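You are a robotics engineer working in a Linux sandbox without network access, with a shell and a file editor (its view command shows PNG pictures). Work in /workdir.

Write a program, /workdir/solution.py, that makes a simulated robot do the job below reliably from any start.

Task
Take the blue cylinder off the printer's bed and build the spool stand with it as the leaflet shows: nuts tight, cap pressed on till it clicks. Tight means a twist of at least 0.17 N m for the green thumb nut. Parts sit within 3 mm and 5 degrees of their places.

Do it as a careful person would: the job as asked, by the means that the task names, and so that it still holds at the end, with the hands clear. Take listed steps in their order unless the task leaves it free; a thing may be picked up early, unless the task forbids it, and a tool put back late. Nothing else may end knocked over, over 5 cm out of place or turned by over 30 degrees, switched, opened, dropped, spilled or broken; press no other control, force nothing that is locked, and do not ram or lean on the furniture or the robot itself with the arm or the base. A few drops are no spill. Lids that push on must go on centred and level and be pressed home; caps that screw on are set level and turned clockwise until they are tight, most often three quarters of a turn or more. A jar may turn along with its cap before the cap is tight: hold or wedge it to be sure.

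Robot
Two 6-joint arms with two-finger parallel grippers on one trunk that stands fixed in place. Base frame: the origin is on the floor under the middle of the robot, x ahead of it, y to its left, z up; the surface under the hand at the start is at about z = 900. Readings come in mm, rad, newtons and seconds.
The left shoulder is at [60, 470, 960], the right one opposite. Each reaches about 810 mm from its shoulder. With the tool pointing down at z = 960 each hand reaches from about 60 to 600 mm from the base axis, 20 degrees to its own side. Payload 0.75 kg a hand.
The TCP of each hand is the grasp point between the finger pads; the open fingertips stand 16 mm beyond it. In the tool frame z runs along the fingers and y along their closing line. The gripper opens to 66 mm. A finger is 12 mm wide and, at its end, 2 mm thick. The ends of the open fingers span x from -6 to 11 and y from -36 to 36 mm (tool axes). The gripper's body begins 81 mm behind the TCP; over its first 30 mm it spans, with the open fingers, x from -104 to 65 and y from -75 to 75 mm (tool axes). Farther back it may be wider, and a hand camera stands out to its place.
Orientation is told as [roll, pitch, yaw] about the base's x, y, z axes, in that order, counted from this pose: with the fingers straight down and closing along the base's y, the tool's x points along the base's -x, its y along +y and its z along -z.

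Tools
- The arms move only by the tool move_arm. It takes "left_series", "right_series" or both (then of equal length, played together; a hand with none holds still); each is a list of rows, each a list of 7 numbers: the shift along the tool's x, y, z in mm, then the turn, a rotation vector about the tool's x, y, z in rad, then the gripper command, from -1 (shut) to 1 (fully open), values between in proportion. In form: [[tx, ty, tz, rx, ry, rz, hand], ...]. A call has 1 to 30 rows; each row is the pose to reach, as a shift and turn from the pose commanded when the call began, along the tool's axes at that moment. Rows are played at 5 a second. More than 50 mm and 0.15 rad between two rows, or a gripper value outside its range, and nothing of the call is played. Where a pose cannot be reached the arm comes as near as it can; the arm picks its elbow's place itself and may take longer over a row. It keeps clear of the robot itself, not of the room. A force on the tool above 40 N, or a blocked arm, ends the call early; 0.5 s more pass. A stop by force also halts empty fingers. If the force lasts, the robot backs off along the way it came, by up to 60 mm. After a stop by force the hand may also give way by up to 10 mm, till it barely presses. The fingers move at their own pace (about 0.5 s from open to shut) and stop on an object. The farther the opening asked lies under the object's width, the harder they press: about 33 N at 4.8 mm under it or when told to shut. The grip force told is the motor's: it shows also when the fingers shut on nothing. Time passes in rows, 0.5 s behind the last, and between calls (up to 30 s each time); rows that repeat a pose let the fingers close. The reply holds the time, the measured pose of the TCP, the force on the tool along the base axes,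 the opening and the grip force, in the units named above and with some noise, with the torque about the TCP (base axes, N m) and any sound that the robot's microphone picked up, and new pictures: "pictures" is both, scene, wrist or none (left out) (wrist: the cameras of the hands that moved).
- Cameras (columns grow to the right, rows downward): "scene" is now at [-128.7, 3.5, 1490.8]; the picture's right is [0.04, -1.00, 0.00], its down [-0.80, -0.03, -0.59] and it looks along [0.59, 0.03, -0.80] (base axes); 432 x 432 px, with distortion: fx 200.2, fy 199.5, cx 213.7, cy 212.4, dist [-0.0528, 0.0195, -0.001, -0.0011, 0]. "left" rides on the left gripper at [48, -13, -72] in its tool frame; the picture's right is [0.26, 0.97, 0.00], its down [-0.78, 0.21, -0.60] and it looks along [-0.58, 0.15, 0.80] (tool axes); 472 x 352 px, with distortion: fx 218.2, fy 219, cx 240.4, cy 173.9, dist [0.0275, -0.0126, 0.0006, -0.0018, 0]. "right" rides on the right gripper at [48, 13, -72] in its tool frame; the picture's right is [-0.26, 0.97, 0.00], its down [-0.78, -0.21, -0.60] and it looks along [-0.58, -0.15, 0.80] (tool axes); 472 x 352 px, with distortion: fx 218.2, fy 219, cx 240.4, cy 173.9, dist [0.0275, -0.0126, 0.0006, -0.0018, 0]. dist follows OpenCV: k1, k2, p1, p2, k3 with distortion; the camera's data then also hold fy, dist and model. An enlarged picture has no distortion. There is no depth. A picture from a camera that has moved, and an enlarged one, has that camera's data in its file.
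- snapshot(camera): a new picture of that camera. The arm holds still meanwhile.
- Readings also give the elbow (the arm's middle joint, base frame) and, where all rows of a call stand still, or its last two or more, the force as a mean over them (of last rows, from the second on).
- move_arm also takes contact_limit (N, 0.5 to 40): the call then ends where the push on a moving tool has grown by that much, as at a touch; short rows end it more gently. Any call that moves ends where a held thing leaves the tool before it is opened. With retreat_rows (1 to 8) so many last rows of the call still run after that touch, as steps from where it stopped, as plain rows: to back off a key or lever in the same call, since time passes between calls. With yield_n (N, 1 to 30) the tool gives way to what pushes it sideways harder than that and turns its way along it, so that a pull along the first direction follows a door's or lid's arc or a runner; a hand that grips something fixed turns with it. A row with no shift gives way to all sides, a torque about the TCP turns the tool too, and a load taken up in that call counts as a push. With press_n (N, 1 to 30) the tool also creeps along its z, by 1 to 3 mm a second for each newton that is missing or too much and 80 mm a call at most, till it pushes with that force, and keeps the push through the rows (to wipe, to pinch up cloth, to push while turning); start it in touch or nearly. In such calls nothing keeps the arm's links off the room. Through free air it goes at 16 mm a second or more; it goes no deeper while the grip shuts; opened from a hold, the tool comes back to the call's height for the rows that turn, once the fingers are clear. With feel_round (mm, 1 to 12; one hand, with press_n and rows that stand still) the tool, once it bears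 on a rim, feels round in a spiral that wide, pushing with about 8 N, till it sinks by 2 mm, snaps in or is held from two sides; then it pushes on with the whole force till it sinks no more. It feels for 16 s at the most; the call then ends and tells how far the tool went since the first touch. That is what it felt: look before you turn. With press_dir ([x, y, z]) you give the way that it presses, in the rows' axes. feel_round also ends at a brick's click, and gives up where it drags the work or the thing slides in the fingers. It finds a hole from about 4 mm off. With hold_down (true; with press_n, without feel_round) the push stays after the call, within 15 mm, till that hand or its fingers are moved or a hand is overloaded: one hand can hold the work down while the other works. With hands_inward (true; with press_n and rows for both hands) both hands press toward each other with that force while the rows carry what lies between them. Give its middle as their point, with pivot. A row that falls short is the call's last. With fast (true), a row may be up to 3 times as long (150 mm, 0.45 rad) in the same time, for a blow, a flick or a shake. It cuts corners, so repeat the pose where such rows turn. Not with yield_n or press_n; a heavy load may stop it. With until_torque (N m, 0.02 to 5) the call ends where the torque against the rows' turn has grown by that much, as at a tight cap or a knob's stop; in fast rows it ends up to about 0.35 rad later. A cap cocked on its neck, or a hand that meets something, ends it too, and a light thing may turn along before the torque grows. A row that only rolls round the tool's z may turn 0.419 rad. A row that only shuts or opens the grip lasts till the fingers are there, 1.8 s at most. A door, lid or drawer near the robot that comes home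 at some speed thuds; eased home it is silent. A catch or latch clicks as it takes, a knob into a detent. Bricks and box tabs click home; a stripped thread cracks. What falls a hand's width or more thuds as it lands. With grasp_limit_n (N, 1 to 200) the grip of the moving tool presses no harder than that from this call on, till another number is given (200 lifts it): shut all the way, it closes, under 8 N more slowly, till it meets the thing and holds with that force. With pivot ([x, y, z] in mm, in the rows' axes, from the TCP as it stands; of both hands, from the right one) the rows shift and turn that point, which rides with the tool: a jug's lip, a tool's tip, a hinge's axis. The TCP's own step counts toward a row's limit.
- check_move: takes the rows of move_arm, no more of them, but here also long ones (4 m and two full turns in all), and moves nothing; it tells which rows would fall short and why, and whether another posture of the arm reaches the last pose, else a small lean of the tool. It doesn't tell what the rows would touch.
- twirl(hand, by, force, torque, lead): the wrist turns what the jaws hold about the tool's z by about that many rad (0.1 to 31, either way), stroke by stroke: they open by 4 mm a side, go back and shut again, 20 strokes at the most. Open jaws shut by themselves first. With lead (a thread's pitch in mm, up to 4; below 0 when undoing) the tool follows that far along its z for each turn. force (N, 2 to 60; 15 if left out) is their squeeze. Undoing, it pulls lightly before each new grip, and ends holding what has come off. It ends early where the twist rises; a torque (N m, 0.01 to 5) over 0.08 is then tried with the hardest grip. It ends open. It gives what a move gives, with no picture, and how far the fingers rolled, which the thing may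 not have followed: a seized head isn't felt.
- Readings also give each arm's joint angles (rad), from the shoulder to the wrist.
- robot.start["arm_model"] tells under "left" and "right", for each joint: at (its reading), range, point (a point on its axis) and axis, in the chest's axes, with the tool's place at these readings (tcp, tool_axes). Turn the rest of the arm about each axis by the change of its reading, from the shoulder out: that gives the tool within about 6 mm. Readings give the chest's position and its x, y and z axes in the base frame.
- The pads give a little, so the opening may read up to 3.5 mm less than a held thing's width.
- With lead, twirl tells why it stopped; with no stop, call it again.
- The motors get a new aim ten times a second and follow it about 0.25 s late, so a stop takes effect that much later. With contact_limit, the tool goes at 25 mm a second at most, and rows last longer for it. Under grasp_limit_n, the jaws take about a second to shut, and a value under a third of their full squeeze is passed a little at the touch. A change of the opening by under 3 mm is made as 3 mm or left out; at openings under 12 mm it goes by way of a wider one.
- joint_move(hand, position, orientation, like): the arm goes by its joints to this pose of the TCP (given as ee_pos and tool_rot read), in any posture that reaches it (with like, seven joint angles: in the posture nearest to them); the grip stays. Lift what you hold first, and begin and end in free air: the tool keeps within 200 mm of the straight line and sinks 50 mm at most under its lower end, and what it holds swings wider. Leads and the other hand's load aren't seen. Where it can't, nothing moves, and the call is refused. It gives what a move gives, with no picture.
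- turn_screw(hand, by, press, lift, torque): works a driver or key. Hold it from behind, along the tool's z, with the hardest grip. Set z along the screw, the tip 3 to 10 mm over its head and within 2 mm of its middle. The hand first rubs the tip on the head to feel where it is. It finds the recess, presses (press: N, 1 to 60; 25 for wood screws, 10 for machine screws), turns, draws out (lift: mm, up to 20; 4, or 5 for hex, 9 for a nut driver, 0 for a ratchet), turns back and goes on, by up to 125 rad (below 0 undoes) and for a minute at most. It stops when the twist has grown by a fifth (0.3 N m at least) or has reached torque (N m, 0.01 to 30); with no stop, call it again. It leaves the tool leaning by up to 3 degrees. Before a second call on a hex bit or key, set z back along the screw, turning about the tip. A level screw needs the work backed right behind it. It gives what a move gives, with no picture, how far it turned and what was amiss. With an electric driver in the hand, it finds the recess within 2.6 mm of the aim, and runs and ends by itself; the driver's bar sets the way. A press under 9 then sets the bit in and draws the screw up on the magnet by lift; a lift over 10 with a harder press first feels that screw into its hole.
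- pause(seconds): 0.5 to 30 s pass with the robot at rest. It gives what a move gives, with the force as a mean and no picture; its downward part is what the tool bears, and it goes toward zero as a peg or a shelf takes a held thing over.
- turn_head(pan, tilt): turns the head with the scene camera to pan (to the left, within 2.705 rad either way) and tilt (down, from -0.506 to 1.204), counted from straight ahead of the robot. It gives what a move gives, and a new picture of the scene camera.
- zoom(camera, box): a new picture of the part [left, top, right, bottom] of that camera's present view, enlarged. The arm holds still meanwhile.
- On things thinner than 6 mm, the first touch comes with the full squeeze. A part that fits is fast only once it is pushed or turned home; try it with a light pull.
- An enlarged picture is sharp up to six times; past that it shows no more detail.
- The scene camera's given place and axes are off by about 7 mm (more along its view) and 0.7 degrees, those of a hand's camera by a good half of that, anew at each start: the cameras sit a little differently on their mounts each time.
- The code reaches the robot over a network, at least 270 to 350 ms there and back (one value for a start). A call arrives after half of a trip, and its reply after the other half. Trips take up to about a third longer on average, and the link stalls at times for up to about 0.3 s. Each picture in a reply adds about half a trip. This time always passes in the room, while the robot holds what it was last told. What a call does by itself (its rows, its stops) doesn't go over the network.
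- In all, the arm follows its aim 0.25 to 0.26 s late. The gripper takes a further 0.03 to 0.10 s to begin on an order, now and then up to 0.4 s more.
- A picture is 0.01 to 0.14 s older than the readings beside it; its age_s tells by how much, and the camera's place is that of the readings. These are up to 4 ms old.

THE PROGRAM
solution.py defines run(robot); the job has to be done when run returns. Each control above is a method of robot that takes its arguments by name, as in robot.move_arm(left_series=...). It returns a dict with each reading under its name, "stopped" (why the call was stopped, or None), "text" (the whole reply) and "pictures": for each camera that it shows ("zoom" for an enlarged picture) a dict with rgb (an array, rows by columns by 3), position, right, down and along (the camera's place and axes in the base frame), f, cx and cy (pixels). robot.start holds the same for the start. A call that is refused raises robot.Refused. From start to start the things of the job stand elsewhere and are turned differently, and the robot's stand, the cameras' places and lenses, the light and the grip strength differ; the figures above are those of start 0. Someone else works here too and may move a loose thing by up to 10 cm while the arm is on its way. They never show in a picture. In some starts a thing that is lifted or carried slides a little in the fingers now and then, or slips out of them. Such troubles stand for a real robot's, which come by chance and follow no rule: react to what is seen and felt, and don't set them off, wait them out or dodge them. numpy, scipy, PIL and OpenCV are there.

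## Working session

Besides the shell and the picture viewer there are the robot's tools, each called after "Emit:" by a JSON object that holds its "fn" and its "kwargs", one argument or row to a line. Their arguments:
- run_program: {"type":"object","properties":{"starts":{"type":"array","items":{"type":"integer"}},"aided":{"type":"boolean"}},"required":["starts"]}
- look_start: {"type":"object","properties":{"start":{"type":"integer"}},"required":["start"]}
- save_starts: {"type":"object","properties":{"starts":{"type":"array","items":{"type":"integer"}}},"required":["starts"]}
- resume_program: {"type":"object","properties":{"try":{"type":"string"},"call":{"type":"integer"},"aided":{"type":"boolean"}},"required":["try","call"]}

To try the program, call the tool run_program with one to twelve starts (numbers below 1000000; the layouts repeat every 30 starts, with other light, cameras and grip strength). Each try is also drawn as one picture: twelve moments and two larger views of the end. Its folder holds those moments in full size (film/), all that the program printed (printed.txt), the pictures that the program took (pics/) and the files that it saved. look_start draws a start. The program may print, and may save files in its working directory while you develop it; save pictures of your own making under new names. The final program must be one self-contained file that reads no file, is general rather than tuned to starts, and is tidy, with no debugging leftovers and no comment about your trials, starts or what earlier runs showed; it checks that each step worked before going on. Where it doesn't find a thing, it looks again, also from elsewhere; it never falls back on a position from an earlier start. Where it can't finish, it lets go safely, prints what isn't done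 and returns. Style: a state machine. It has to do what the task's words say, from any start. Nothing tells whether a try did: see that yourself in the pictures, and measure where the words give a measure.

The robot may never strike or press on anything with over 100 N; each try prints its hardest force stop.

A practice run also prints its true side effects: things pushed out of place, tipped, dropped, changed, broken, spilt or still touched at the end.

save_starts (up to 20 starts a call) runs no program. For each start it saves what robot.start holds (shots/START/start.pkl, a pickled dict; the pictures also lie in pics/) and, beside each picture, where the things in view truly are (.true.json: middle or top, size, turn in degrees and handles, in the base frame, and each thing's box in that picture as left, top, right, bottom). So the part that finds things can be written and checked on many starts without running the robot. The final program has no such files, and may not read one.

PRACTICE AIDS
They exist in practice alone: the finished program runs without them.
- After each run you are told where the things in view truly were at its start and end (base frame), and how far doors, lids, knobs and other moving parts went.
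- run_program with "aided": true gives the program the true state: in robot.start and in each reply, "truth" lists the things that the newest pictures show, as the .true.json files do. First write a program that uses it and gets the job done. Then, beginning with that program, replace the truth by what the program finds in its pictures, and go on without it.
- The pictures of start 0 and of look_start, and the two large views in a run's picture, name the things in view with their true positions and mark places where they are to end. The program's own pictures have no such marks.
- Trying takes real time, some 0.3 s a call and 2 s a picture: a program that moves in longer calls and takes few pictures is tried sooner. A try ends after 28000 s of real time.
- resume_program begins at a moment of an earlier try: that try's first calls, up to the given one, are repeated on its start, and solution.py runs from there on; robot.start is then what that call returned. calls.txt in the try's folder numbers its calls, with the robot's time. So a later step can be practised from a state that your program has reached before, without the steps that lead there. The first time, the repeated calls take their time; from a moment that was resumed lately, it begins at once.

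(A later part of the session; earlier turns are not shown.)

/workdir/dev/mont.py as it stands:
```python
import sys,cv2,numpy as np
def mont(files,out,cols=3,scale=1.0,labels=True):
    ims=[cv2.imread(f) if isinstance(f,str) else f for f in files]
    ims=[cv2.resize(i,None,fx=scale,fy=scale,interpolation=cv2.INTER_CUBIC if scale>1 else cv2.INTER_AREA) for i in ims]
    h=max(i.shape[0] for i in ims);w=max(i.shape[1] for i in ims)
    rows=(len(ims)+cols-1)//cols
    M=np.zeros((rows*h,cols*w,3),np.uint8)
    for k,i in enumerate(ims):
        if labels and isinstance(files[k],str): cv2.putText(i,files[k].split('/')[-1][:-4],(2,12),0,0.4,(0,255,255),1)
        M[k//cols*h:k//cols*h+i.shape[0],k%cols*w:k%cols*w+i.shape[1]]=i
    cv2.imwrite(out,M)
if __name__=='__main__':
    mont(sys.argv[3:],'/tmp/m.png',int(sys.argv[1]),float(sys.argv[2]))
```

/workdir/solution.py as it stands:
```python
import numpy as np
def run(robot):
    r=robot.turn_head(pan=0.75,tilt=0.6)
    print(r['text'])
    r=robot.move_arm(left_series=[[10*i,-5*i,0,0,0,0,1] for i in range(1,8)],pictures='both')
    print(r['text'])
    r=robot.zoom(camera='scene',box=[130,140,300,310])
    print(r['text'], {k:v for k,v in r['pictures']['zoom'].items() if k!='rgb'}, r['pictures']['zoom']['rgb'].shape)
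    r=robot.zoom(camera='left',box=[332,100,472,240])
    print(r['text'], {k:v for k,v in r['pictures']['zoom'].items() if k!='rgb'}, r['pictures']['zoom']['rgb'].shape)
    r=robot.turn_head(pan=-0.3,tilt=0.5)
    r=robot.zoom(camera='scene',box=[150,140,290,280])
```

View /tmp/m.png

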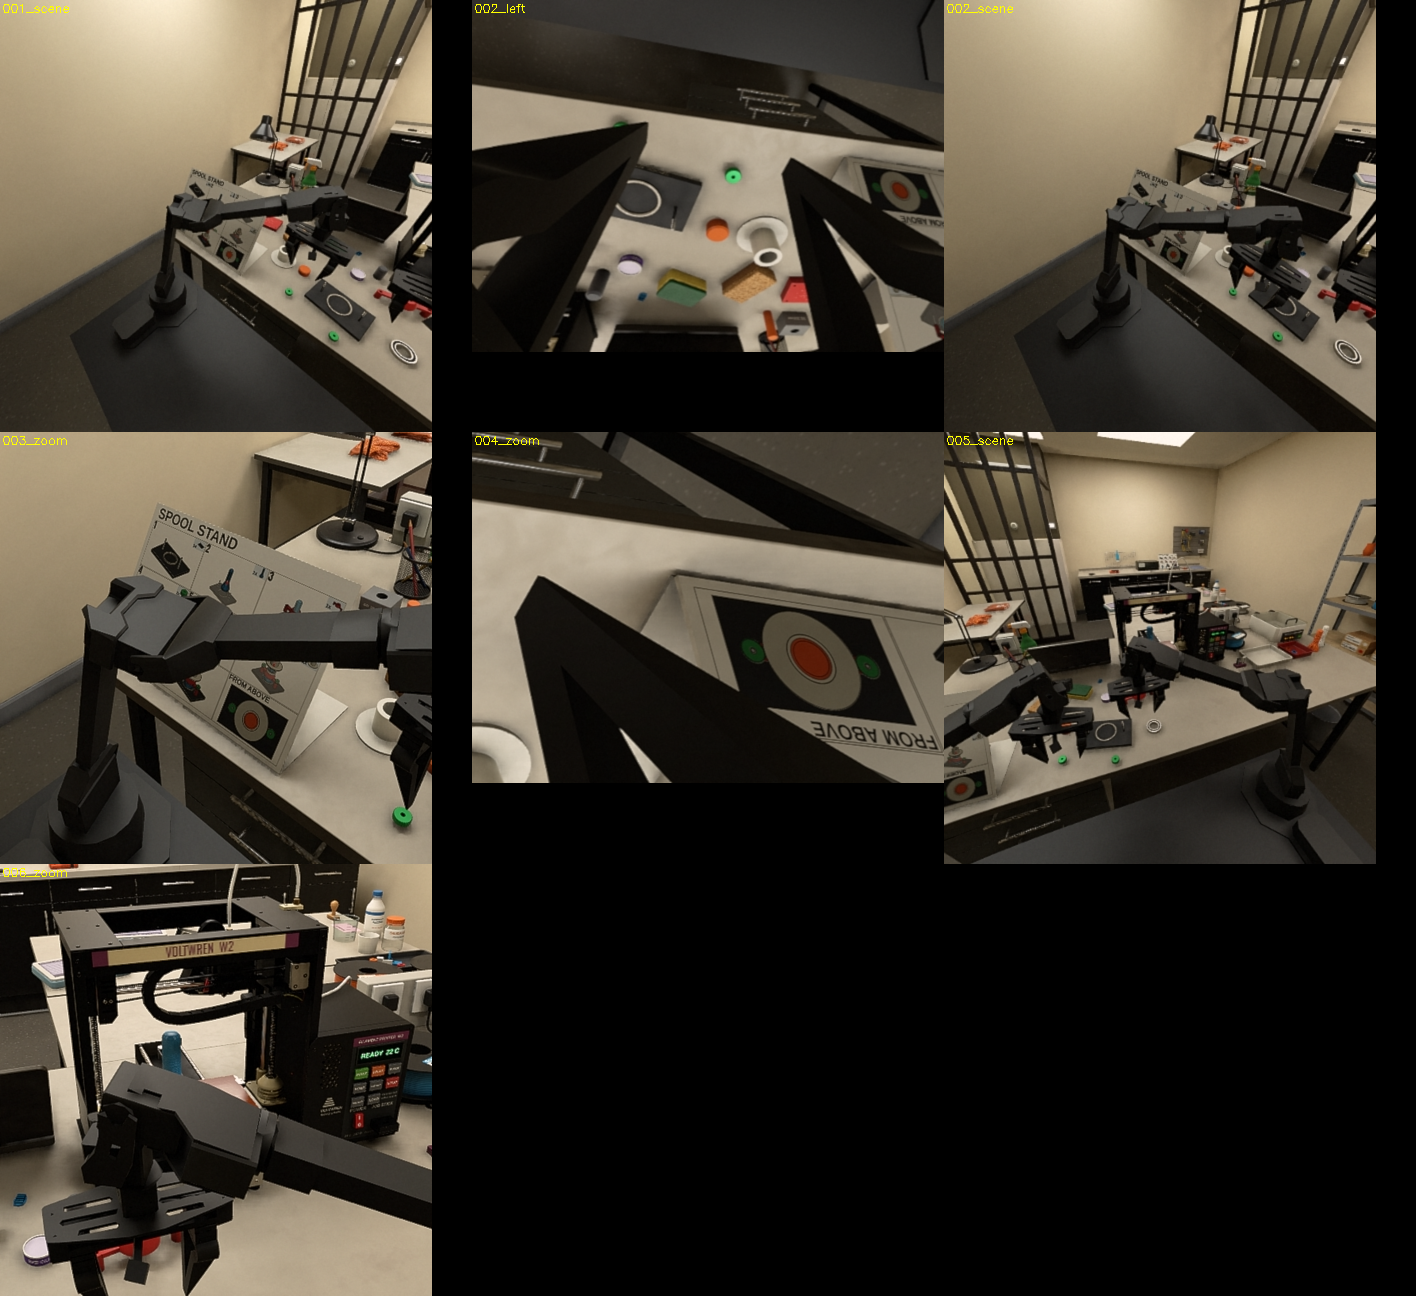

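View /workdir/runs/004_start0/film.png

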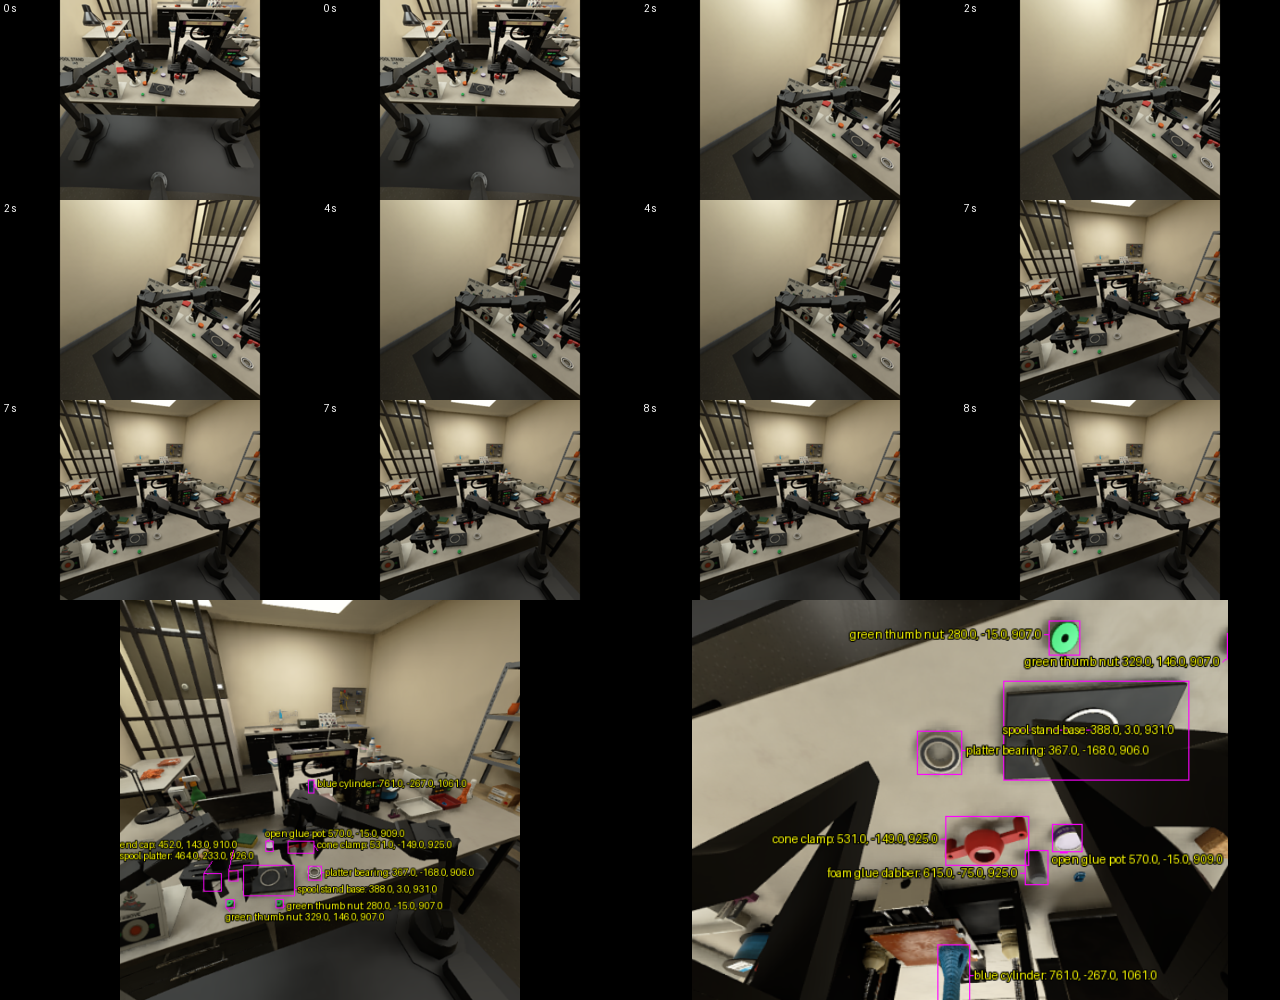

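```bash
cd /workdir; cat > dev/lib0.py <<'E'
import numpy as np, cv2, pickle
from scipy.spatial.transform import Rotation as Rot
DOWN=np.diag([-1.,1.,-1.])
def rot_of(rpy): return Rot.from_euler('xyz',rpy).as_matrix()@DOWN
def rpy_of(R): return Rot.from_matrix(R@DOWN).as_euler('xyz')
def proj(p,P):
    d=np.atleast_2d(P)-p['position']
    x=d@p['right']/(d@p['along']);y=d@p['down']/(d@p['along'])
    if 'dist' in p:
        k1,k2,p1,p2,k3=p['dist'];r=x*x+y*y;g=1+k1*r+k2*r*r+k3*r**3
        x,y=x*g+2*p1*x*y+p2*(r+2*x*x),y*g+p1*(r+2*y*y)+2*p2*x*y
    return np.stack([x*p['f']+p['cx'],y*p.get('fy',p['f'])+p['cy']],-1)
def zoom_at(robot,cam,p,P,half):
    u,v=proj(p,P)[0]
    h,w=p['rgb'].shape[:2]
    hy=half*h/w
    u=min(max(u,half),w-half);v=min(max(v,hy),h-hy)
    return robot.zoom(camera=cam,box=[int(u-half),int(v-hy),int(u+half),int(v+hy)])
E
cat dev/lib0.py > solution.py; cat >> solution.py <<'E'
def run(robot):
    T={t['name']:np.array(t['centre']) for t in robot.start['truth']}
    print(robot.start['truth'])
    r=robot.joint_move(hand='left',position=[0,20,1050],orientation=[0,0,-0.8])
    print(r['text'])
    r=robot.joint_move(hand='right',position=[450,-600,1150],orientation=[0,0,0])
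    r=robot.turn_head(pan=0.75,tilt=0.6)
    p=r['pictures']['scene']
    for z,x in ((1120,370),(1035,335),(950,300)):
        for y in (660,520,380):
            zoom_at(robot,'scene',p,[x,y,z],30)
    r=robot.turn_head(pan=0,tilt=0.8)
    p=r['pictures']['scene']
    for n in ('spool stand base','cone clamp','spool platter','platter bearing','end cap','blue cylinder'):
        zoom_at(robot,'scene',p,T[n],30)
E
```

```text
(no output)
```

Emit:
{"fn": "run_program", "kwargs": {
  "starts": [0],
  "aided": true
}}

```text
start 0: the program ran to its end; ended at 14 s after 19 calls; force stops 0; side effects: none; picture: runs/005_start0/film.png
truly, at the start (base frame, mm): spool stand base middle [388.0, 3.0, 931.0], turned -102.0 degrees; blue cylinder middle [761.0, -267.0, 1061.0], turned -143.0 degrees; cone clamp middle [531.0, -149.0, 925.0], turned 101.0 degrees; platter bearing middle [367.0, -168.0, 906.0], turned 125.0 degrees; spool platter middle [464.0, 233.0, 926.0], turned 89.0 degrees; green thumb nut middle [329.0, 146.0, 907.0], turned -84.0 degrees; green thumb nut middle [280.0, -15.0, 907.0], turned -165.0 degrees; end cap middle [452.0, 143.0, 910.0], turned -169.0 degrees; open glue pot middle [570.0, -15.0, 909.0], turned -90.0 degrees; foam glue dabber middle [615.0, -75.0, 925.0]; sanding block middle [605.0, 240.0, 915.0], turned -32.0 degrees; sponge middle [635.0, 95.0, 916.0]; spool stand leaflet middle [378.0, 520.0, 1033.0], turned -91.0 degrees
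truly, at the end (base frame, mm): spool stand base middle [388.0, 3.0, 931.0], turned -102.0 degrees; blue cylinder middle [761.0, -267.0, 1061.0], turned -143.0 degrees; cone clamp middle [531.0, -149.0, 925.0], turned 101.0 degrees; platter bearing middle [367.0, -168.0, 906.0], turned 125.0 degrees; spool platter middle [464.0, 233.0, 926.0], turned 89.0 degrees; green thumb nut middle [329.0, 146.0, 907.0], turned -84.0 degrees; green thumb nut middle [280.0, -15.0, 907.0], turned -165.0 degrees; end cap middle [452.0, 143.0, 910.0], turned -169.0 degrees; printer heat button middle [669.0, -603.0, 1052.0], slid to -0.0 (shut 0.0, open 2.0); printer print button middle [669.0, -571.0, 1052.0], slid to -0.0 (shut 0.0, open 2.0); printer purge button middle [669.0, -635.0, 1052.0], slid to -0.0 (shut 0.0, open 2.0); printer bed out button middle [669.0, -603.0, 1024.0], slid to -0.0 (shut 0.0, open 2.0); printer home button middle [669.0, -571.0, 1024.0], slid to -0.0 (shut 0.0, open 2.0); printer stop button middle [669.0, -635.0, 1024.0], slid to -0.0 (shut 0.0, open 2.0); printer load button middle [669.0, -603.0, 997.0], slid to -0.0 (shut 0.0, open 2.0); printer unload button middle [669.0, -571.0, 997.0], slid to -0.0 (shut 0.0, open 2.0)
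truly, parts that move: printer heat button slides from 0 (shut) to 2 (open) mm: -0 at the start, -0 to -0 on the way, -0 at the end; printer print button slides from 0 (shut) to 2 (open) mm: -0 at the start, -0 to -0 on the way, -0 at the end; printer purge button slides from 0 (shut) to 2 (open) mm: -0 at the start, -0 to -0 on the way, -0 at the end; printer bed out button slides from 0 (shut) to 2 (open) mm: -0 at the start, -0 to -0 on the way, -0 at the end; printer home button slides from 0 (shut) to 2 (open) mm: -0 at the start, -0 to -0 on the way, -0 at the end; printer stop button slides from 0 (shut) to 2 (open) mm: -0 at the start, -0 to -0 on the way, -0 at the end; printer load button slides from 0 (shut) to 2 (open) mm: -0 at the start, -0 to -0 on the way, -0 at the end; print bed slides from 0 (shut) to 150 (open) mm: 150 at the start, 150 to 150 on the way, 150 at the end
re': [761.0, -267.0, 1061.0], 'size': [62.0, 62.0, 136.0], 'yaw': -143.0, 'tilt': 0, 'foot_top_z': [993.0, 1129.0]}, {'name': 'cone clamp', 'centre': [531.0, -149.0, 925.0], 'size': [143.0, 62.0, 50.0], 'yaw': 101.0, 'tilt': 0, 'foot_top_z': [900.0, 950.0]}, {'name': 'platter bearing', 'centre': [367.0, -168.0, 906.0], 'size': [55.0, 54.0, 12.0], 'yaw': 125.0, 'tilt': 0, 'foot_top_z': [900.0, 912.0]}, {'name': 'spool platter', 'centre': [464.0, 233.0, 926.0], 'size': [100.0, 98.0, 52.0], 'yaw': 89.0, 'tilt': 0, 'foot_top_z': [900.0, 952.0]}, {'name': 'green thumb nut', 'centre': [329.0, 146.0, 907.0], 'size': [25.0, 25.0, 15.0], 'yaw': -84.0, 'tilt': 0, 'foot_top_z': [900.0, 915.0]}, {'name': 'green thumb nut', 'centre': [280.0, -15.0, 907.0], 'size': [25.0, 25.0, 15.0], 'yaw': -165.0, 'tilt': 0, 'foot_top_z': [900.0, 915.0]}, {'name': 'end cap', 'centre': [452.0, 143.0, 910.0], 'size':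 [42.0, 42.0, 21.0], 'yaw': -169.0, 'tilt': 0, 'foot_top_z': [900.0, 921.0]}, {'name': 'open glue pot', 'centre': [570.0, -15.0, 909.0], 'size': [46.0, 46.0, 18.0], 'yaw': -90.0, 'tilt': 0, 'foot_top_z': [900.0, 918.0]}, {'name': 'foam glue dabber', 'centre': [615.0, -75.0, 925.0], 'corners': [[629.0, -79.0, 916.0], [619.0, -61.0, 921.0], [601.0, -71.0, 921.0], [611.0, -89.0, 916.0]], 'top_z': 952.0}, {'name': 'sanding block', 'centre': [605.0, 240.0, 915.0], 'size': [110.0, 62.0, 30.0], 'yaw': -32.0, 'tilt': 0, 'foot_top_z': [900.0, 930.0]}, {'name': 'sponge', 'centre': [635.0, 95.0, 916.0], 'corners': [[682.0, 121.0, 903.0], [629.0, 148.0, 903.0], [588.0, 69.0, 929.0], [641.0, 41.0, 903.0]], 'top_z': 932.0}, {'name': 'spool stand leaflet', 'centre': [378.0, 520.0, 1033.0], 'size': [420.0, 193.0, 265.0], 'yaw': -91.0, 'tilt': 0, 'foot_top_z': [900.0, 1165.0]}]
time_s: 1.6
left_ee_pos: [1.7, 19.8, 1048.6]
left_tool_rot: [0.005, 0.005, -0.794]
left_ft_force: [-0.8, -3.7, 5.8]
left_wrist_torque: [0.24, -0.05, 0.01]
left_opening: 65.9
left_gripper_force: 0.3
left_joint angles: [1.698, 0.342, 0.0, 1.143, 0.003, 1.665, 0.904]
left_elbow: [40.0, 314.9, 1223.1]
right_ee_pos: [268.4, -109.8, 1113.9]
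right_tool_rot: [-0.009, 0.005, 0.0]
right_ft_force: [-0.8, -1.3, -2.3]
right_wrist_torque: [0.09, -0.11, 0.0]
right_opening: 65.9
right_gripper_force: 0.1
right_joint angles: [1.045, 0.236, 0.0, 1.08, 0.002, 1.836, 1.045]
right_elbow: [124.0, -358.8, 1237.9]
chest position: [0.1, -0.0, 959.9]
chest axes: [[1.0, 0.0, 0.0], [0.0, 1.0, 0.0], [0.0, 0.0, 1.0]]
head pan, tilt: [0.044, 0.935]
```

```bash
cd /workdir; ls runs/005_start0/pics/*.png; python3 dev/mont.py 3 1 runs/005_start0/pics/00[4-9]*.png runs/005_start0/pics/01[0-2]*.png; cp /tmp/m.png /tmp/m1.png;  python3 dev/mont.py 3 1 runs/005_start0/pics/01[4-9]*.png
```

```text
runs/005_start0/pics/000_left.png
runs/005_start0/pics/000_right.png
runs/005_start0/pics/000_scene.png
runs/005_start0/pics/003_scene.png
runs/005_start0/pics/004_zoom.png
runs/005_start0/pics/005_zoom.png
runs/005_start0/pics/006_zoom.png
runs/005_start0/pics/007_zoom.png
runs/005_start0/pics/008_zoom.png
runs/005_start0/pics/009_zoom.png
runs/005_start0/pics/010_zoom.png
runs/005_start0/pics/011_zoom.png
runs/005_start0/pics/012_zoom.png
runs/005_start0/pics/013_scene.png
runs/005_start0/pics/014_zoom.png
runs/005_start0/pics/015_zoom.png
runs/005_start0/pics/016_zoom.png
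runs/005_start0/pics/017_zoom.png
runs/005_start0/pics/018_zoom.png
runs/005_start0/pics/019_zoom.png
```

View /tmp/m1.png

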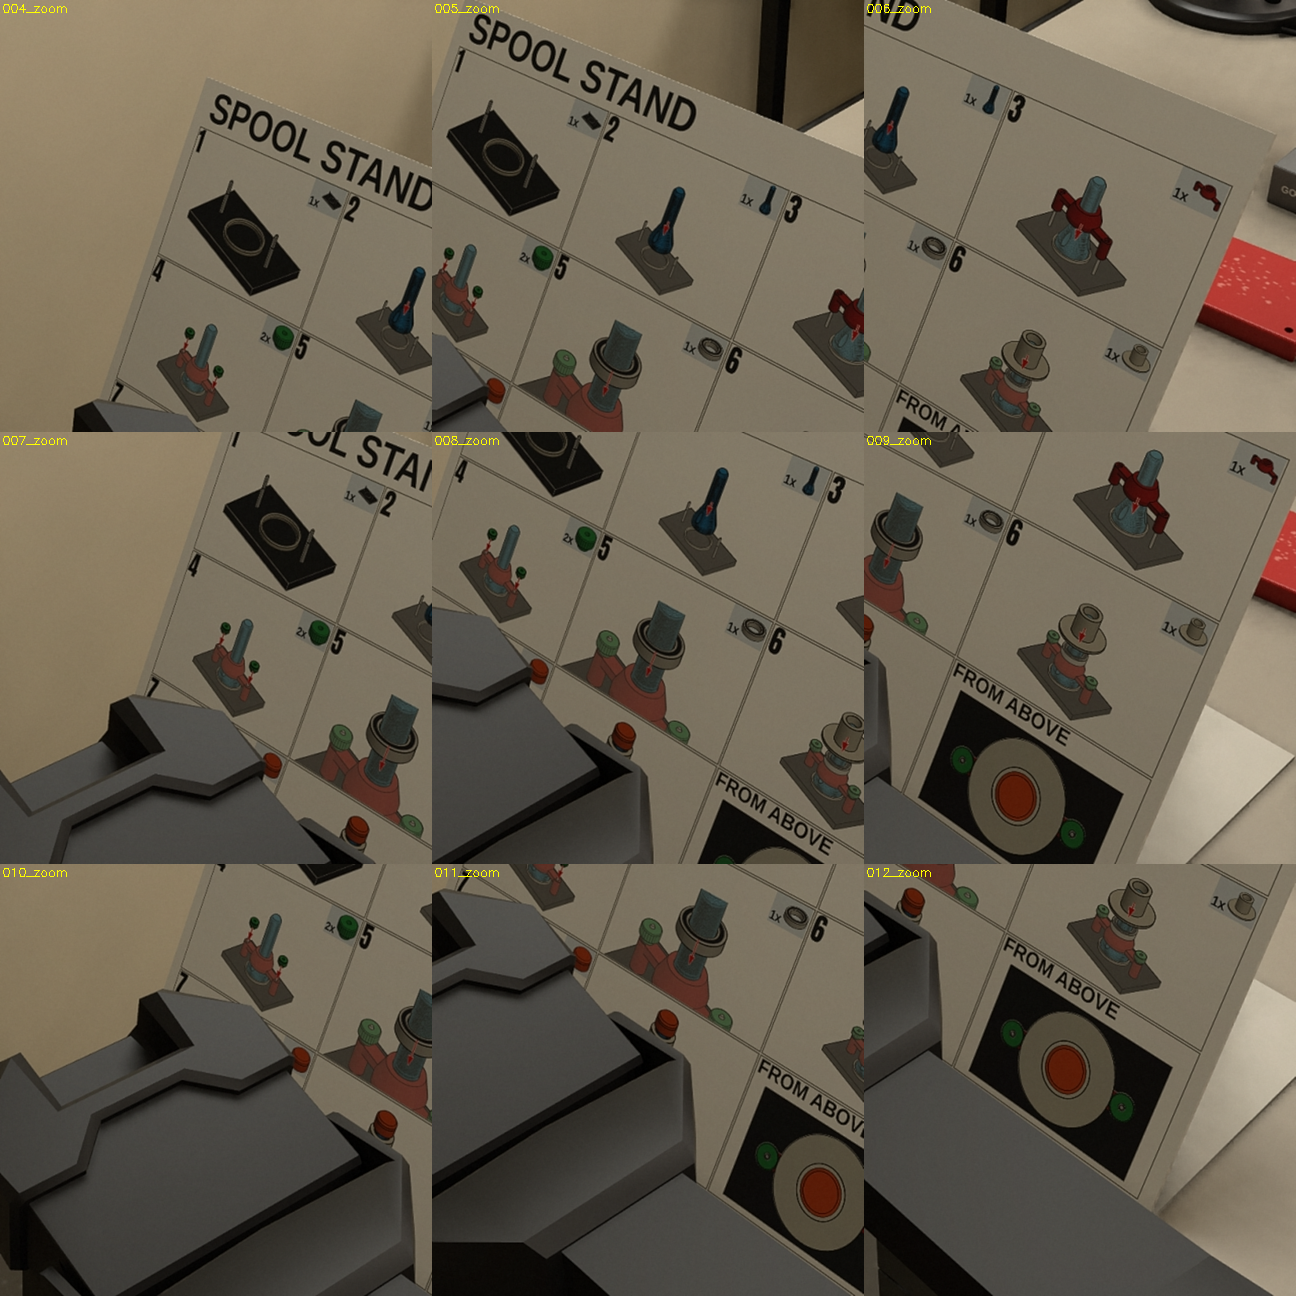

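View /tmp/m.png

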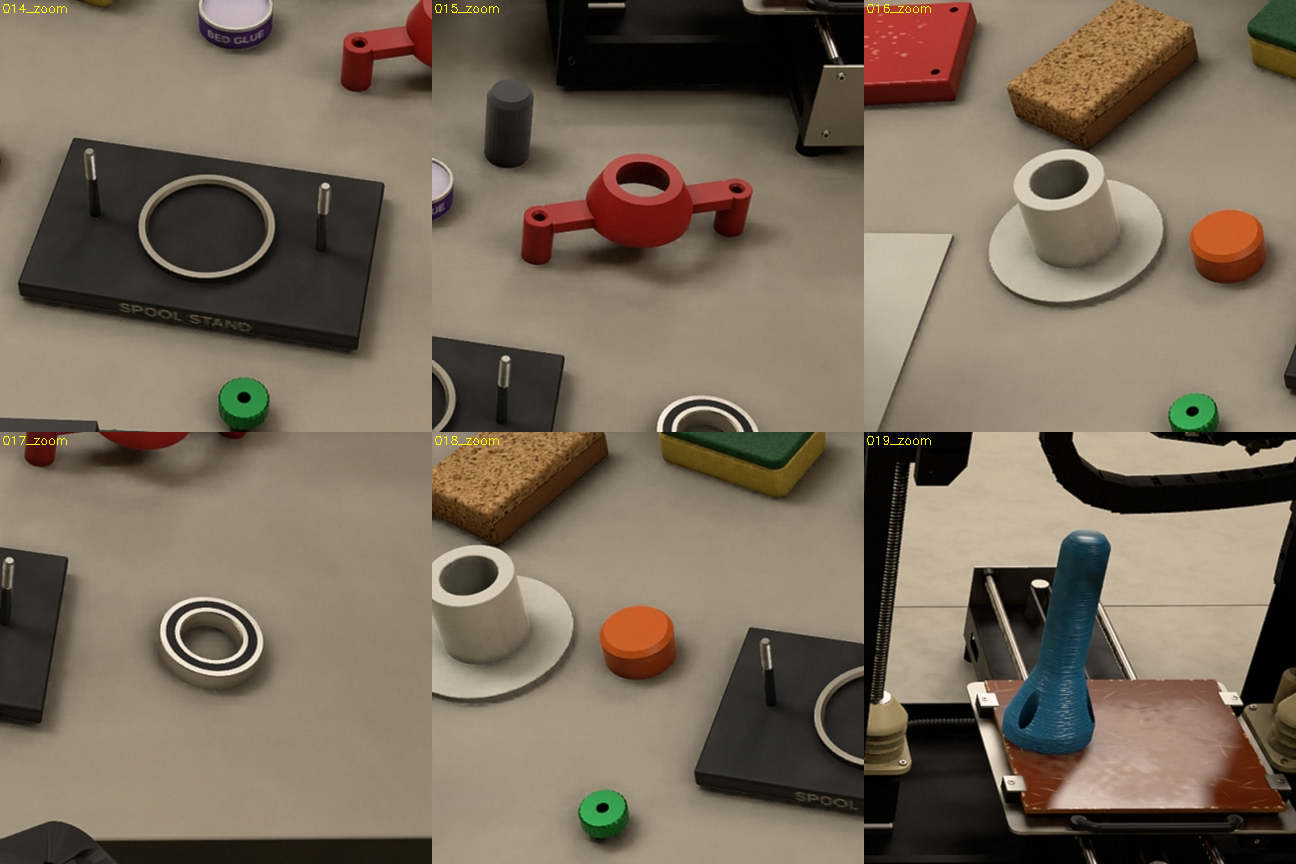

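```bash
cd /workdir; cat >> dev/lib0.py <<'E'
SH={'left':np.array([60,470,960.]),'right':np.array([60,-470,960.])}
def tool_R(hand,P,lean,roll=0.):
    d=np.asarray(P,float)-SH[hand];h=np.arctan2(d[1],d[0])
    return Rot.from_euler('z',h).as_matrix()@Rot.from_euler('y',-lean).as_matrix()@DOWN@Rot.from_euler('z',roll).as_matrix()
class Log:
    def __init__(s,robot):
        s.r=robot;s.last=robot.start;s.start=robot.start;s.Refused=robot.Refused;s.f=open('log.pkl','wb');s.n=0;s.put('start',{},robot.start)
    def put(s,name,kw,r):
        d={k:v for k,v in r.items() if k!='pictures'}
        d['pictures']={c:{k:v for k,v in p.items() if k!='rgb'} for c,p in r.get('pictures',{}).items()}
        pickle.dump((s.n,name,kw,d),s.f);s.f.flush()
    def __getattr__(s,name):
        def f(**kw):
            s.n+=1
            r=getattr(s.r,name)(**kw);s.put(name,kw,r)
            if 'left_ee_pos' in r: s.last=r
            return r
        return f
def pose(r,hand): return np.array(r[hand+'_ee_pos']),rot_of(r[hand+'_tool_rot'])
def goto(rb,hand,P,R,g,step=30,**kw):
    while True:
        p,R0=pose(rb.last,hand)
        t=R0.T@(np.asarray(P)-p);w=Rot.from_matrix(R0.T@R).as_rotvec()
        n=int(max(np.linalg.norm(t)/step,np.linalg.norm(w)/0.12))+1
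        rows=[[*(t*i/n),*(w*i/n),g] for i in range(1,n+1)]
        r=rb.move_arm(**{hand+'_series':[[float(x) for x in q] for q in rows[:30]]},**kw)
        if n<=30 or r['stopped']: return r
def shift(rb,hand,d,g,n=1,hold=0,**kw):
    p,R0=pose(rb.last,hand);t=R0.T@np.asarray(d,float)
    return rb.move_arm(**{hand+'_series':[[*map(float,t*min(i,n)/n),0,0,0,g] for i in range(1,n+hold+1)]},**kw)
def brief(r,hand):
    return f"t{r['time_s']} p{r[hand+'_ee_pos']} r{r[hand+'_tool_rot']} F{r[hand+'_ft_force']} T{r[hand+'_wrist_torque']} o{r[hand+'_opening']} g{r[hand+'_gripper_force']} {r['stopped'] or ''}"
E
cat dev/lib0.py > solution.py; cat >> solution.py <<'E'
def run(robot):
    rb=Log(robot)
    T={t['name']:np.array(t['centre']) for t in robot.start['truth']}
    r=rb.joint_move(hand='left',position=[-150,250,1100],orientation=[0,0,-2.0])
    r=rb.joint_move(hand='right',position=[450,-600,1150],orientation=[0,0,0])
    r=rb.turn_head(pan=0.75,tilt=0.6)
    p=r['pictures']['scene']
    zoom_at(rb,'scene',p,[300,590,960],36)
    r=rb.turn_head(pan=0,tilt=0.8)
    p=r['pictures']['scene']
    zoom_at(rb,'scene',p,T['spool stand base'],36)
    zoom_at(rb,'scene',p,[720,-330,1100],80)
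    B=T['spool stand base']
    h='right'
    P=B+[-40,-50,110]
    r=rb.joint_move(hand=h,position=list(P+[0,0,60]),orientation=list(rpy_of(tool_R(h,P,0.4))))
    print(brief(r,h))
    r=goto(rb,h,P,tool_R(h,P,0.4),1,pictures='wrist');print(P,brief(r,h))
    for g in (0.5,0,-0.5,-1,1):
        r=shift(rb,h,[0,0,0],g,3,pictures='wrist');print(brief(r,h))
    for ax in range(3):
        print('axis',ax)
        p0=np.array(rb.last[h+'_ee_pos'])
        for s in [1]*6+[-1]*10+[1]*4:
            r=shift(rb,h,np.eye(3)[ax]*s,1)
            print(s,np.round(np.array(r[h+'_ee_pos'])-p0,1),r[h+'_tool_rot'],r[h+'_ft_force'])
E
```

```text
(no output)
```

Emit:
{"fn": "run_program", "kwargs": {
  "starts": [0],
  "aided": true
}}

```text
start 0: the program ran to its end; ended at 82 s after 74 calls; force stops 0; side effects: none; picture: runs/006_start0/film.png
truly, at the start (base frame, mm): spool stand base middle [388.0, 3.0, 931.0], turned -102.0 degrees; blue cylinder middle [761.0, -267.0, 1061.0], turned -143.0 degrees; cone clamp middle [531.0, -149.0, 925.0], turned 101.0 degrees; platter bearing middle [367.0, -168.0, 906.0], turned 125.0 degrees; spool platter middle [464.0, 233.0, 926.0], turned 89.0 degrees; green thumb nut middle [329.0, 146.0, 907.0], turned -84.0 degrees; green thumb nut middle [280.0, -15.0, 907.0], turned -165.0 degrees; end cap middle [452.0, 143.0, 910.0], turned -169.0 degrees; open glue pot middle [570.0, -15.0, 909.0], turned -90.0 degrees; foam glue dabber middle [615.0, -75.0, 925.0]; sanding block middle [605.0, 240.0, 915.0], turned -32.0 degrees; sponge middle [635.0, 95.0, 916.0]; spool stand leaflet middle [378.0, 520.0, 1033.0], turned -91.0 degrees
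truly, at the end (base frame, mm): spool stand base middle [388.0, 3.0, 931.0], turned -102.0 degrees; blue cylinder middle [761.0, -267.0, 1061.0], turned -143.0 degrees; cone clamp middle [531.0, -149.0, 925.0], turned 101.0 degrees; platter bearing middle [367.0, -168.0, 906.0], turned 125.0 degrees; spool platter middle [464.0, 233.0, 926.0], turned 89.0 degrees; green thumb nut middle [329.0, 146.0, 907.0], turned -84.0 degrees; green thumb nut middle [280.0, -15.0, 907.0], turned -165.0 degrees; end cap middle [452.0, 143.0, 910.0], turned -169.0 degrees; open glue pot middle [570.0, -15.0, 909.0], turned -90.0 degrees; foam glue dabber middle [615.0, -75.0, 925.0]; sponge middle [635.0, 95.0, 916.0]; support scrap middle [701.0, 6.0, 905.0], turned -20.0 degrees; sanding block middle [605.0, 240.0, 915.0], turned -32.0 degrees
truly, parts that move: printer heat button slides from 0 (shut) to 2 (open) mm: -0 at the start, -0 to -0 on the way, -0 at the end; printer print button slides from 0 (shut) to 2 (open) mm: -0 at the start, -0 to -0 on the way, -0 at the end; printer purge button slides from 0 (shut) to 2 (open) mm: -0 at the start, -0 to -0 on the way, -0 at the end; printer bed out button slides from 0 (shut) to 2 (open) mm: -0 at the start, -0 to -0 on the way, -0 at the end; printer home button slides from 0 (shut) to 2 (open) mm: -0 at the start, -0 to -0 on the way, -0 at the end; printer stop button slides from 0 (shut) to 2 (open) mm: -0 at the start, -0 to -0 on the way, -0 at the end; printer load button slides from 0 (shut) to 2 (open) mm: -0 at the start, -0 to -0 on the way, -0 at the end; print bed slides from 0 (shut) to 150 (open) mm: 150 at the start, 150 to 150 on the way, 150 at the end
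1.1] [0.002, -0.38, 0.971] [-0.2, -1.2, -0.7]
1 [-2.9  1.8  1.2] [0.002, -0.38, 0.972] [-0.6, -0.1, -0.4]
1 [-2.8  1.8  1.4] [0.002, -0.38, 0.972] [-0.3, 0.0, -0.7]
axis 1
1 [0.1 0.  0.1] [0.002, -0.38, 0.972] [-3.2, -4.5, -2.9]
1 [0.8 1.  2.2] [0.002, -0.387, 0.972] [-4.7, -6.7, -5.0]
1 [1.2 1.9 4.6] [0.002, -0.392, 0.972] [-5.3, -7.9, -4.3]
1 [1.4 2.2 6. ] [0.002, -0.394, 0.972] [-6.0, -8.7, -4.8]
1 [2. 3. 7.] [0.002, -0.398, 0.972] [-6.1, -10.9, -3.9]
1 [1.7 3.5 7.4] [0.001, -0.398, 0.971] [-6.2, -10.1, -4.2]
-1 [1.7 3.6 7.5] [0.001, -0.398, 0.971] [-4.5, -6.4, -2.1]
-1 [1.7 3.6 7.5] [0.001, -0.398, 0.971] [-1.8, -2.3, -0.6]
-1 [1.6 3.6 6.7] [0.002, -0.396, 0.97] [2.3, 3.3, 3.6]
-1 [1.  2.6 4.5] [0.002, -0.389, 0.971] [3.1, 5.4, 4.3]
-1 [1.  1.8 3.4] [0.002, -0.387, 0.972] [2.8, 5.9, 2.8]
-1 [1.  0.9 1.7] [0.002, -0.382, 0.972] [3.3, 7.6, 3.7]
-1 [ 2.1 -0.4  0.8] [0.0, -0.382, 0.972] [3.6, 7.0, 3.2]
-1 [ 2.1 -1.2 -1.2] [0.0, -0.379, 0.972] [4.4, 8.1, 2.9]
-1 [ 1.8 -2.  -2.6] [0.0, -0.374, 0.972] [5.4, 7.8, 2.8]
-1 [ 2.2 -2.7 -3.9] [0.0, -0.372, 0.972] [5.6, 9.4, 3.6]
1 [ 2.2 -2.9 -4. ] [0.0, -0.372, 0.972] [5.6, 9.1, 2.8]
1 [ 2.2 -2.9 -3.9] [0.0, -0.372, 0.972] [0.8, 2.2, -0.7]
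1 [ 2.2 -2.8 -3.7] [0.0, -0.374, 0.972] [-2.3, -3.6, -3.3]
1 [ 2.5 -1.7 -1.4] [0.002, -0.379, 0.97] [-3.4, -6.0, -4.0]
axis 2
1 [0.3 0.3 2.1] [0.002, -0.382, 0.971] [-3.2, -5.7, -4.9]
1 [0.1 0.  2.3] [0.002, -0.381, 0.971] [-2.4, -4.3, -3.8]
1 [0.  0.2 2.6] [0.002, -0.381, 0.971] [-1.9, -4.3, -4.2]
1 [-0.1  0.7  4.2] [0.001, -0.38, 0.972] [-3.1, -5.1, -5.5]
1 [-0.1  0.8  4.7] [0.001, -0.38, 0.972] [-3.7, -6.0, -4.6]
1 [-0.2  0.6  6.2] [0.001, -0.382, 0.972] [-2.4, -5.4, -6.0]
-1 [-0.1  0.7  6.5] [0.001, -0.382, 0.972] [-0.6, -0.9, -1.9]
-1 [-0.1  0.8  6.7] [0.001, -0.382, 0.972] [0.2, -0.2, -0.1]
-1 [0.  1.  6.7] [0.002, -0.384, 0.972] [3.0, 5.6, 4.1]
-1 [0.  1.1 6.2] [0.002, -0.384, 0.972] [3.9, 5.2, 3.0]
-1 [0.  1.1 5.7] [0.002, -0.386, 0.972] [4.2, 5.8, 3.8]
-1 [0.2 1.2 4.8] [0.002, -0.386, 0.972] [3.9, 5.3, 3.7]
-1 [0.1 1.3 3.6] [0.002, -0.386, 0.972] [3.1, 5.0, 3.7]
-1 [0.  1.1 2.8] [0.002, -0.386, 0.972] [3.8, 5.5, 4.6]
-1 [-0.1  1.2  1.9] [0.002, -0.386, 0.972] [3.2, 5.5, 3.8]
-1 [-0.3  0.6 -0.4] [0.002, -0.384, 0.972] [3.0, 6.2, 4.1]
1 [-0.4  0.6 -0.5] [0.002, -0.384, 0.972] [-0.1, -0.9, -0.6]
1 [-0.4  0.6 -0.4] [0.002, -0.384, 0.972] [0.6, 0.9, -1.2]
1 [-0.5  0.4 -0.4] [0.002, -0.382, 0.972] [-2.9, -5.3, -3.9]
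1 [-0.6  0.1  0.3] [0.002, -0.382, 0.972] [-3.0, -5.7, -4.9]
```

```bash
cd /workdir; head -30 runs/006_start0/printed.txt; ls runs/006_start0 ; python3 dev/mont.py 3 1 runs/006_start0/pics/00[4679]*.png runs/006_start0/pics/01[13]*.png
```

```text
t12.4 p[349.1, -49.1, 1098.0] r[0.0, -0.386, 0.972] F[0.2, -0.1, 3.4] T[-0.26, 0.14, -0.01] o65.9 g0.1 
[ 348.  -47. 1041.] t13.6 p[348.8, -45.1, 1030.1] r[0.002, -0.381, 0.971] F[5.5, 6.7, 3.2] T[-0.15, 0.15, 0.01] o65.9 g0.0 
t15.3 p[348.8, -45.0, 1029.1] r[0.002, -0.381, 0.971] F[4.8, 5.7, 3.2] T[-0.19, 0.15, 0.0] o50.0 g0.1 
t17.0 p[348.6, -45.1, 1028.9] r[0.002, -0.381, 0.971] F[4.8, 6.8, 3.6] T[-0.24, 0.15, 0.02] o33.0 g0.0 
t18.8 p[348.4, -45.2, 1028.8] r[0.002, -0.38, 0.972] F[3.2, 4.0, 0.2] T[-0.02, 0.06, 0.02] o17.0 g0.0 
t20.5 p[348.3, -45.2, 1028.8] r[0.002, -0.38, 0.972] F[3.8, 4.9, 1.2] T[-0.06, 0.04, 0.01] o0.0 g26.2 
t22.5 p[348.1, -45.2, 1028.7] r[0.002, -0.38, 0.972] F[2.9, 4.6, 1.5] T[-0.06, 0.05, 0.04] o65.9 g0.0 
axis 0
1 [0.  0.  0.1] [0.002, -0.38, 0.972] [-1.8, -2.1, -2.3]
1 [0.  0.1 0.3] [0.002, -0.38, 0.972] [-3.3, -5.3, -4.2]
1 [0.4 0.7 1.7] [0.002, -0.384, 0.972] [-4.1, -5.2, -5.0]
1 [2.  0.1 3.3] [0.0, -0.386, 0.972] [-4.8, -5.5, -5.1]
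1 [2.3 0.4 3.8] [0.0, -0.388, 0.972] [-5.5, -6.2, -4.8]
1 [ 3.4 -0.2  4.2] [0.0, -0.389, 0.972] [-5.7, -5.9, -3.8]
-1 [ 3.5 -0.1  4.6] [0.0, -0.389, 0.972] [-4.1, -6.5, -3.3]
-1 [ 3.6 -0.2  4.6] [0.0, -0.391, 0.972] [-5.2, -7.1, -4.2]
-1 [3.4 0.1 4.8] [0.002, -0.391, 0.972] [-3.1, -6.0, -3.5]
-1 [3.3 0.2 5. ] [0.002, -0.391, 0.972] [-3.2, -6.3, -3.6]
-1 [1.9 1.5 5. ] [0.002, -0.391, 0.97] [1.2, 2.0, 0.5]
-1 [1.6 1.6 4.9] [0.002, -0.391, 0.97] [3.2, 4.2, 1.2]
-1 [1.1 1.6 4.9] [0.002, -0.389, 0.97] [3.2, 4.5, 3.0]
-1 [-0.8  2.   3.5] [0.002, -0.386, 0.97] [5.0, 5.0, 3.4]
-1 [-1.1  1.6  2.5] [0.002, -0.384, 0.97] [4.7, 5.6, 1.8]
-1 [-2.6  1.8  1.4] [0.002, -0.38, 0.971] [6.0, 7.4, 3.3]
1 [-3.   1.8  1.1] [0.002, -0.38, 0.971] [3.9, 6.2, 1.9]
1 [-3.   1.8  1.1] [0.002, -0.38, 0.971] [-0.2, -1.2, -0.7]
1 [-2.9  1.8  1.2] [0.002, -0.38, 0.972] [-0.6, -0.1, -0.4]
1 [-2.8  1.8  1.4] [0.002, -0.38, 0.972] [-0.3, 0.0, -0.7]
axis 1
1 [0.1 0.  0.1] [0.002, -0.38, 0.972] [-3.2, -4.5, -2.9]
calls.txt
film
film.png
log.pkl
pics
printed.txt
solution.py
```

View /tmp/m.png

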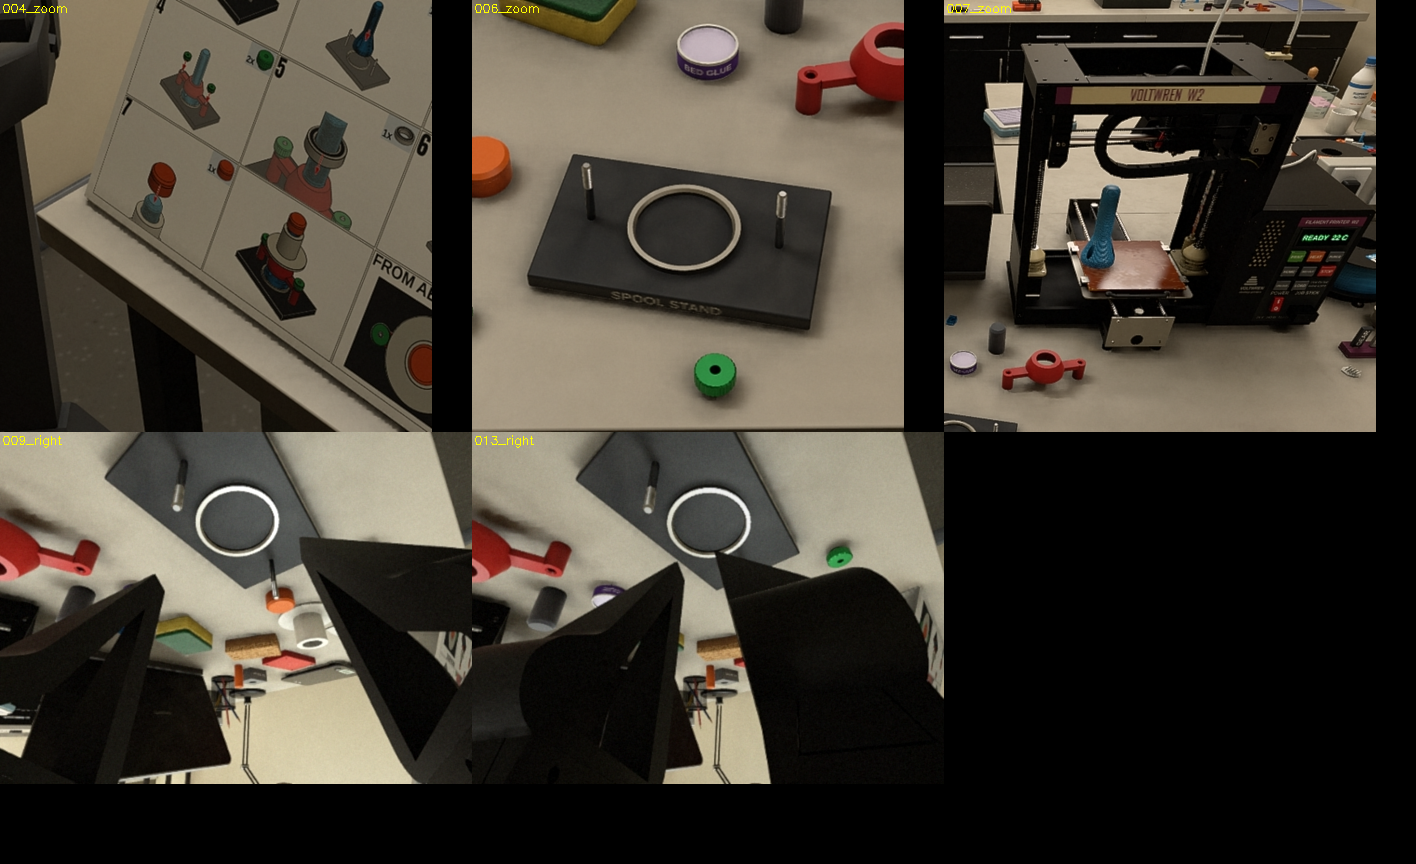

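```bash
cd /workdir; cat > dev/kin0.py <<'E'
import sys;sys.path.insert(0,'/workdir/dev')
from lib0 import *
import glob,os
def load(run):
    run=glob.glob(f'/workdir/runs/{run:03d}_*')[0] if isinstance(run,int) else run
    L=[];f=open(run+'/log.pkl','rb')
    while True:
        try:L.append(pickle.load(f))
        except EOFError:break
    for e in L:
        n,name,kw,d=e
        for c,p in d.get('pictures',{}).items(): p['file']=f'{run}/pics/{n:03d}_{c}.png'
    return L
if __name__=='__main__':
  for s in (0,5,9,17):
    st=pickle.load(open(f'/workdir/shots/{s}/start.pkl','rb'))
    for h in('left','right'):
        m=st['arm_model'][h];P=np.array(m['point']);q=m['at']
        e=P[3]-P[1];w=P[5]-P[3];t=np.array(m['tcp'])-P[5]
        print(np.linalg.norm(e).round(2),np.linalg.norm(w).round(2),np.linalg.norm(t).round(2),round(np.arccos(e[2]/np.linalg.norm(e))-q[1],4),round(np.arccos(w[2]/np.linalg.norm(w))-q[1]-q[3],4),(np.array(m['tool_axes'])@t).round(2), np.round(np.array(st[h+'_ee_pos'])-m['tcp'],1))
        p=st['pictures'][h];t,R=pose(st,h);R=np.array(m['tool_axes']).T
        print('   ',(R.T@(p['position']-t)).round(1),(R.T@p['right']).round(4),(R.T@p['down']).round(4),(R.T@p['along']).round(4),p['cx'],p['cy'],p['dist'])
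E
python3 dev/kin0.py
```

```text
305.89 299.98 199.71 0.1958 0.0002 [ 1.4000e-01 -4.0000e-02  1.9971e+02] [ 1.0e-01 -3.0e-01  9.6e+02]
    [ 49.3 -13.4 -73.1] [0.2572 0.9664 0.0017] [-0.774   0.2072 -0.5983] [-0.5785  0.1526  0.8013] 240.4 173.9 [ 0.0275 -0.0126  0.0006 -0.0018  0.    ]
305.87 300.0 199.71 0.1959 0.0001 [ 1.0000e-01 -6.0000e-02  1.9972e+02] [1.000e-01 1.000e-01 9.599e+02]
    [ 48.5  12.8 -72.2] [-2.545e-01  9.670e-01  4.000e-04] [-0.7747 -0.2036 -0.5988] [-0.5789 -0.1527  0.801 ] 240.4 173.9 [ 0.0275 -0.0126  0.0006 -0.0018  0.    ]
305.83 300.0 199.71 0.196 0.0 [8.0000e-02 0.0000e+00 1.9971e+02] [-2.0e-01  1.0e-01  9.6e+02]
    [ 48.9 -12.7 -72.8] [2.565e-01 9.665e-01 2.000e-04] [-0.7757  0.206  -0.5966] [-0.5768  0.1529  0.8026] 240.4 173.9 [ 0.0275 -0.0126  0.0006 -0.0018  0.    ]
305.89 299.9 199.81 0.1961 -0.0001 [ 6.000e-02 -0.000e+00  1.998e+02] [  0.    0.  960.1]
    [ 48.3  13.  -71.7] [-2.553e-01  9.669e-01  1.000e-04] [-0.7759 -0.2048 -0.5967] [-0.577  -0.1526  0.8025] 240.4 173.9 [ 0.0275 -0.0126  0.0006 -0.0018  0.    ]
305.81 300.01 199.71 0.1959 -0.0001 [8.000e-02 0.000e+00 1.997e+02] [ 1.0e-01 -2.0e-01  9.6e+02]
    [ 47.9 -11.3 -73.1] [ 2.565e-01  9.665e-01 -1.000e-04] [-0.7757  0.2058 -0.5967] [-0.5767  0.1531  0.8025] 240.4 173.9 [ 0.0275 -0.0126  0.0006 -0.0018  0.    ]
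305.81 300.05 199.71 0.196 0.0002 [ 1.000e-01 -4.000e-02  1.997e+02] [-1.0e-01 -1.0e-01  9.6e+02]
    [ 48.1  12.9 -72. ] [-2.556e-01  9.668e-01 -5.000e-04] [-0.7758 -0.2054 -0.5966] [-0.5769 -0.152   0.8025] 240.4 173.9 [ 0.0275 -0.0126  0.0006 -0.0018  0.    ]
305.83 299.99 199.71 0.196 -0.0001 [ 1.200e-01 -4.000e-02  1.997e+02] [0.0e+00 2.0e-01 9.6e+02]
    [ 47.8 -11.9 -73.1] [0.255  0.967  0.0015] [-0.7758  0.2056 -0.5966] [-0.5771  0.1511  0.8025] 240.4 173.9 [ 0.0275 -0.0126  0.0006 -0.0018  0.    ]
305.89 299.93 199.72 0.196 0.0001 [7.0000e-02 8.0000e-02 1.9972e+02] [0.0e+00 1.0e-01 9.6e+02]
    [ 48.2  12.8 -71.9] [-0.257   0.9663  0.0015] [-0.7753 -0.2053 -0.5973] [-0.5769 -0.1545  0.8019] 240.4 173.9 [ 0.0275 -0.0126  0.0006 -0.0018  0.    ]
```

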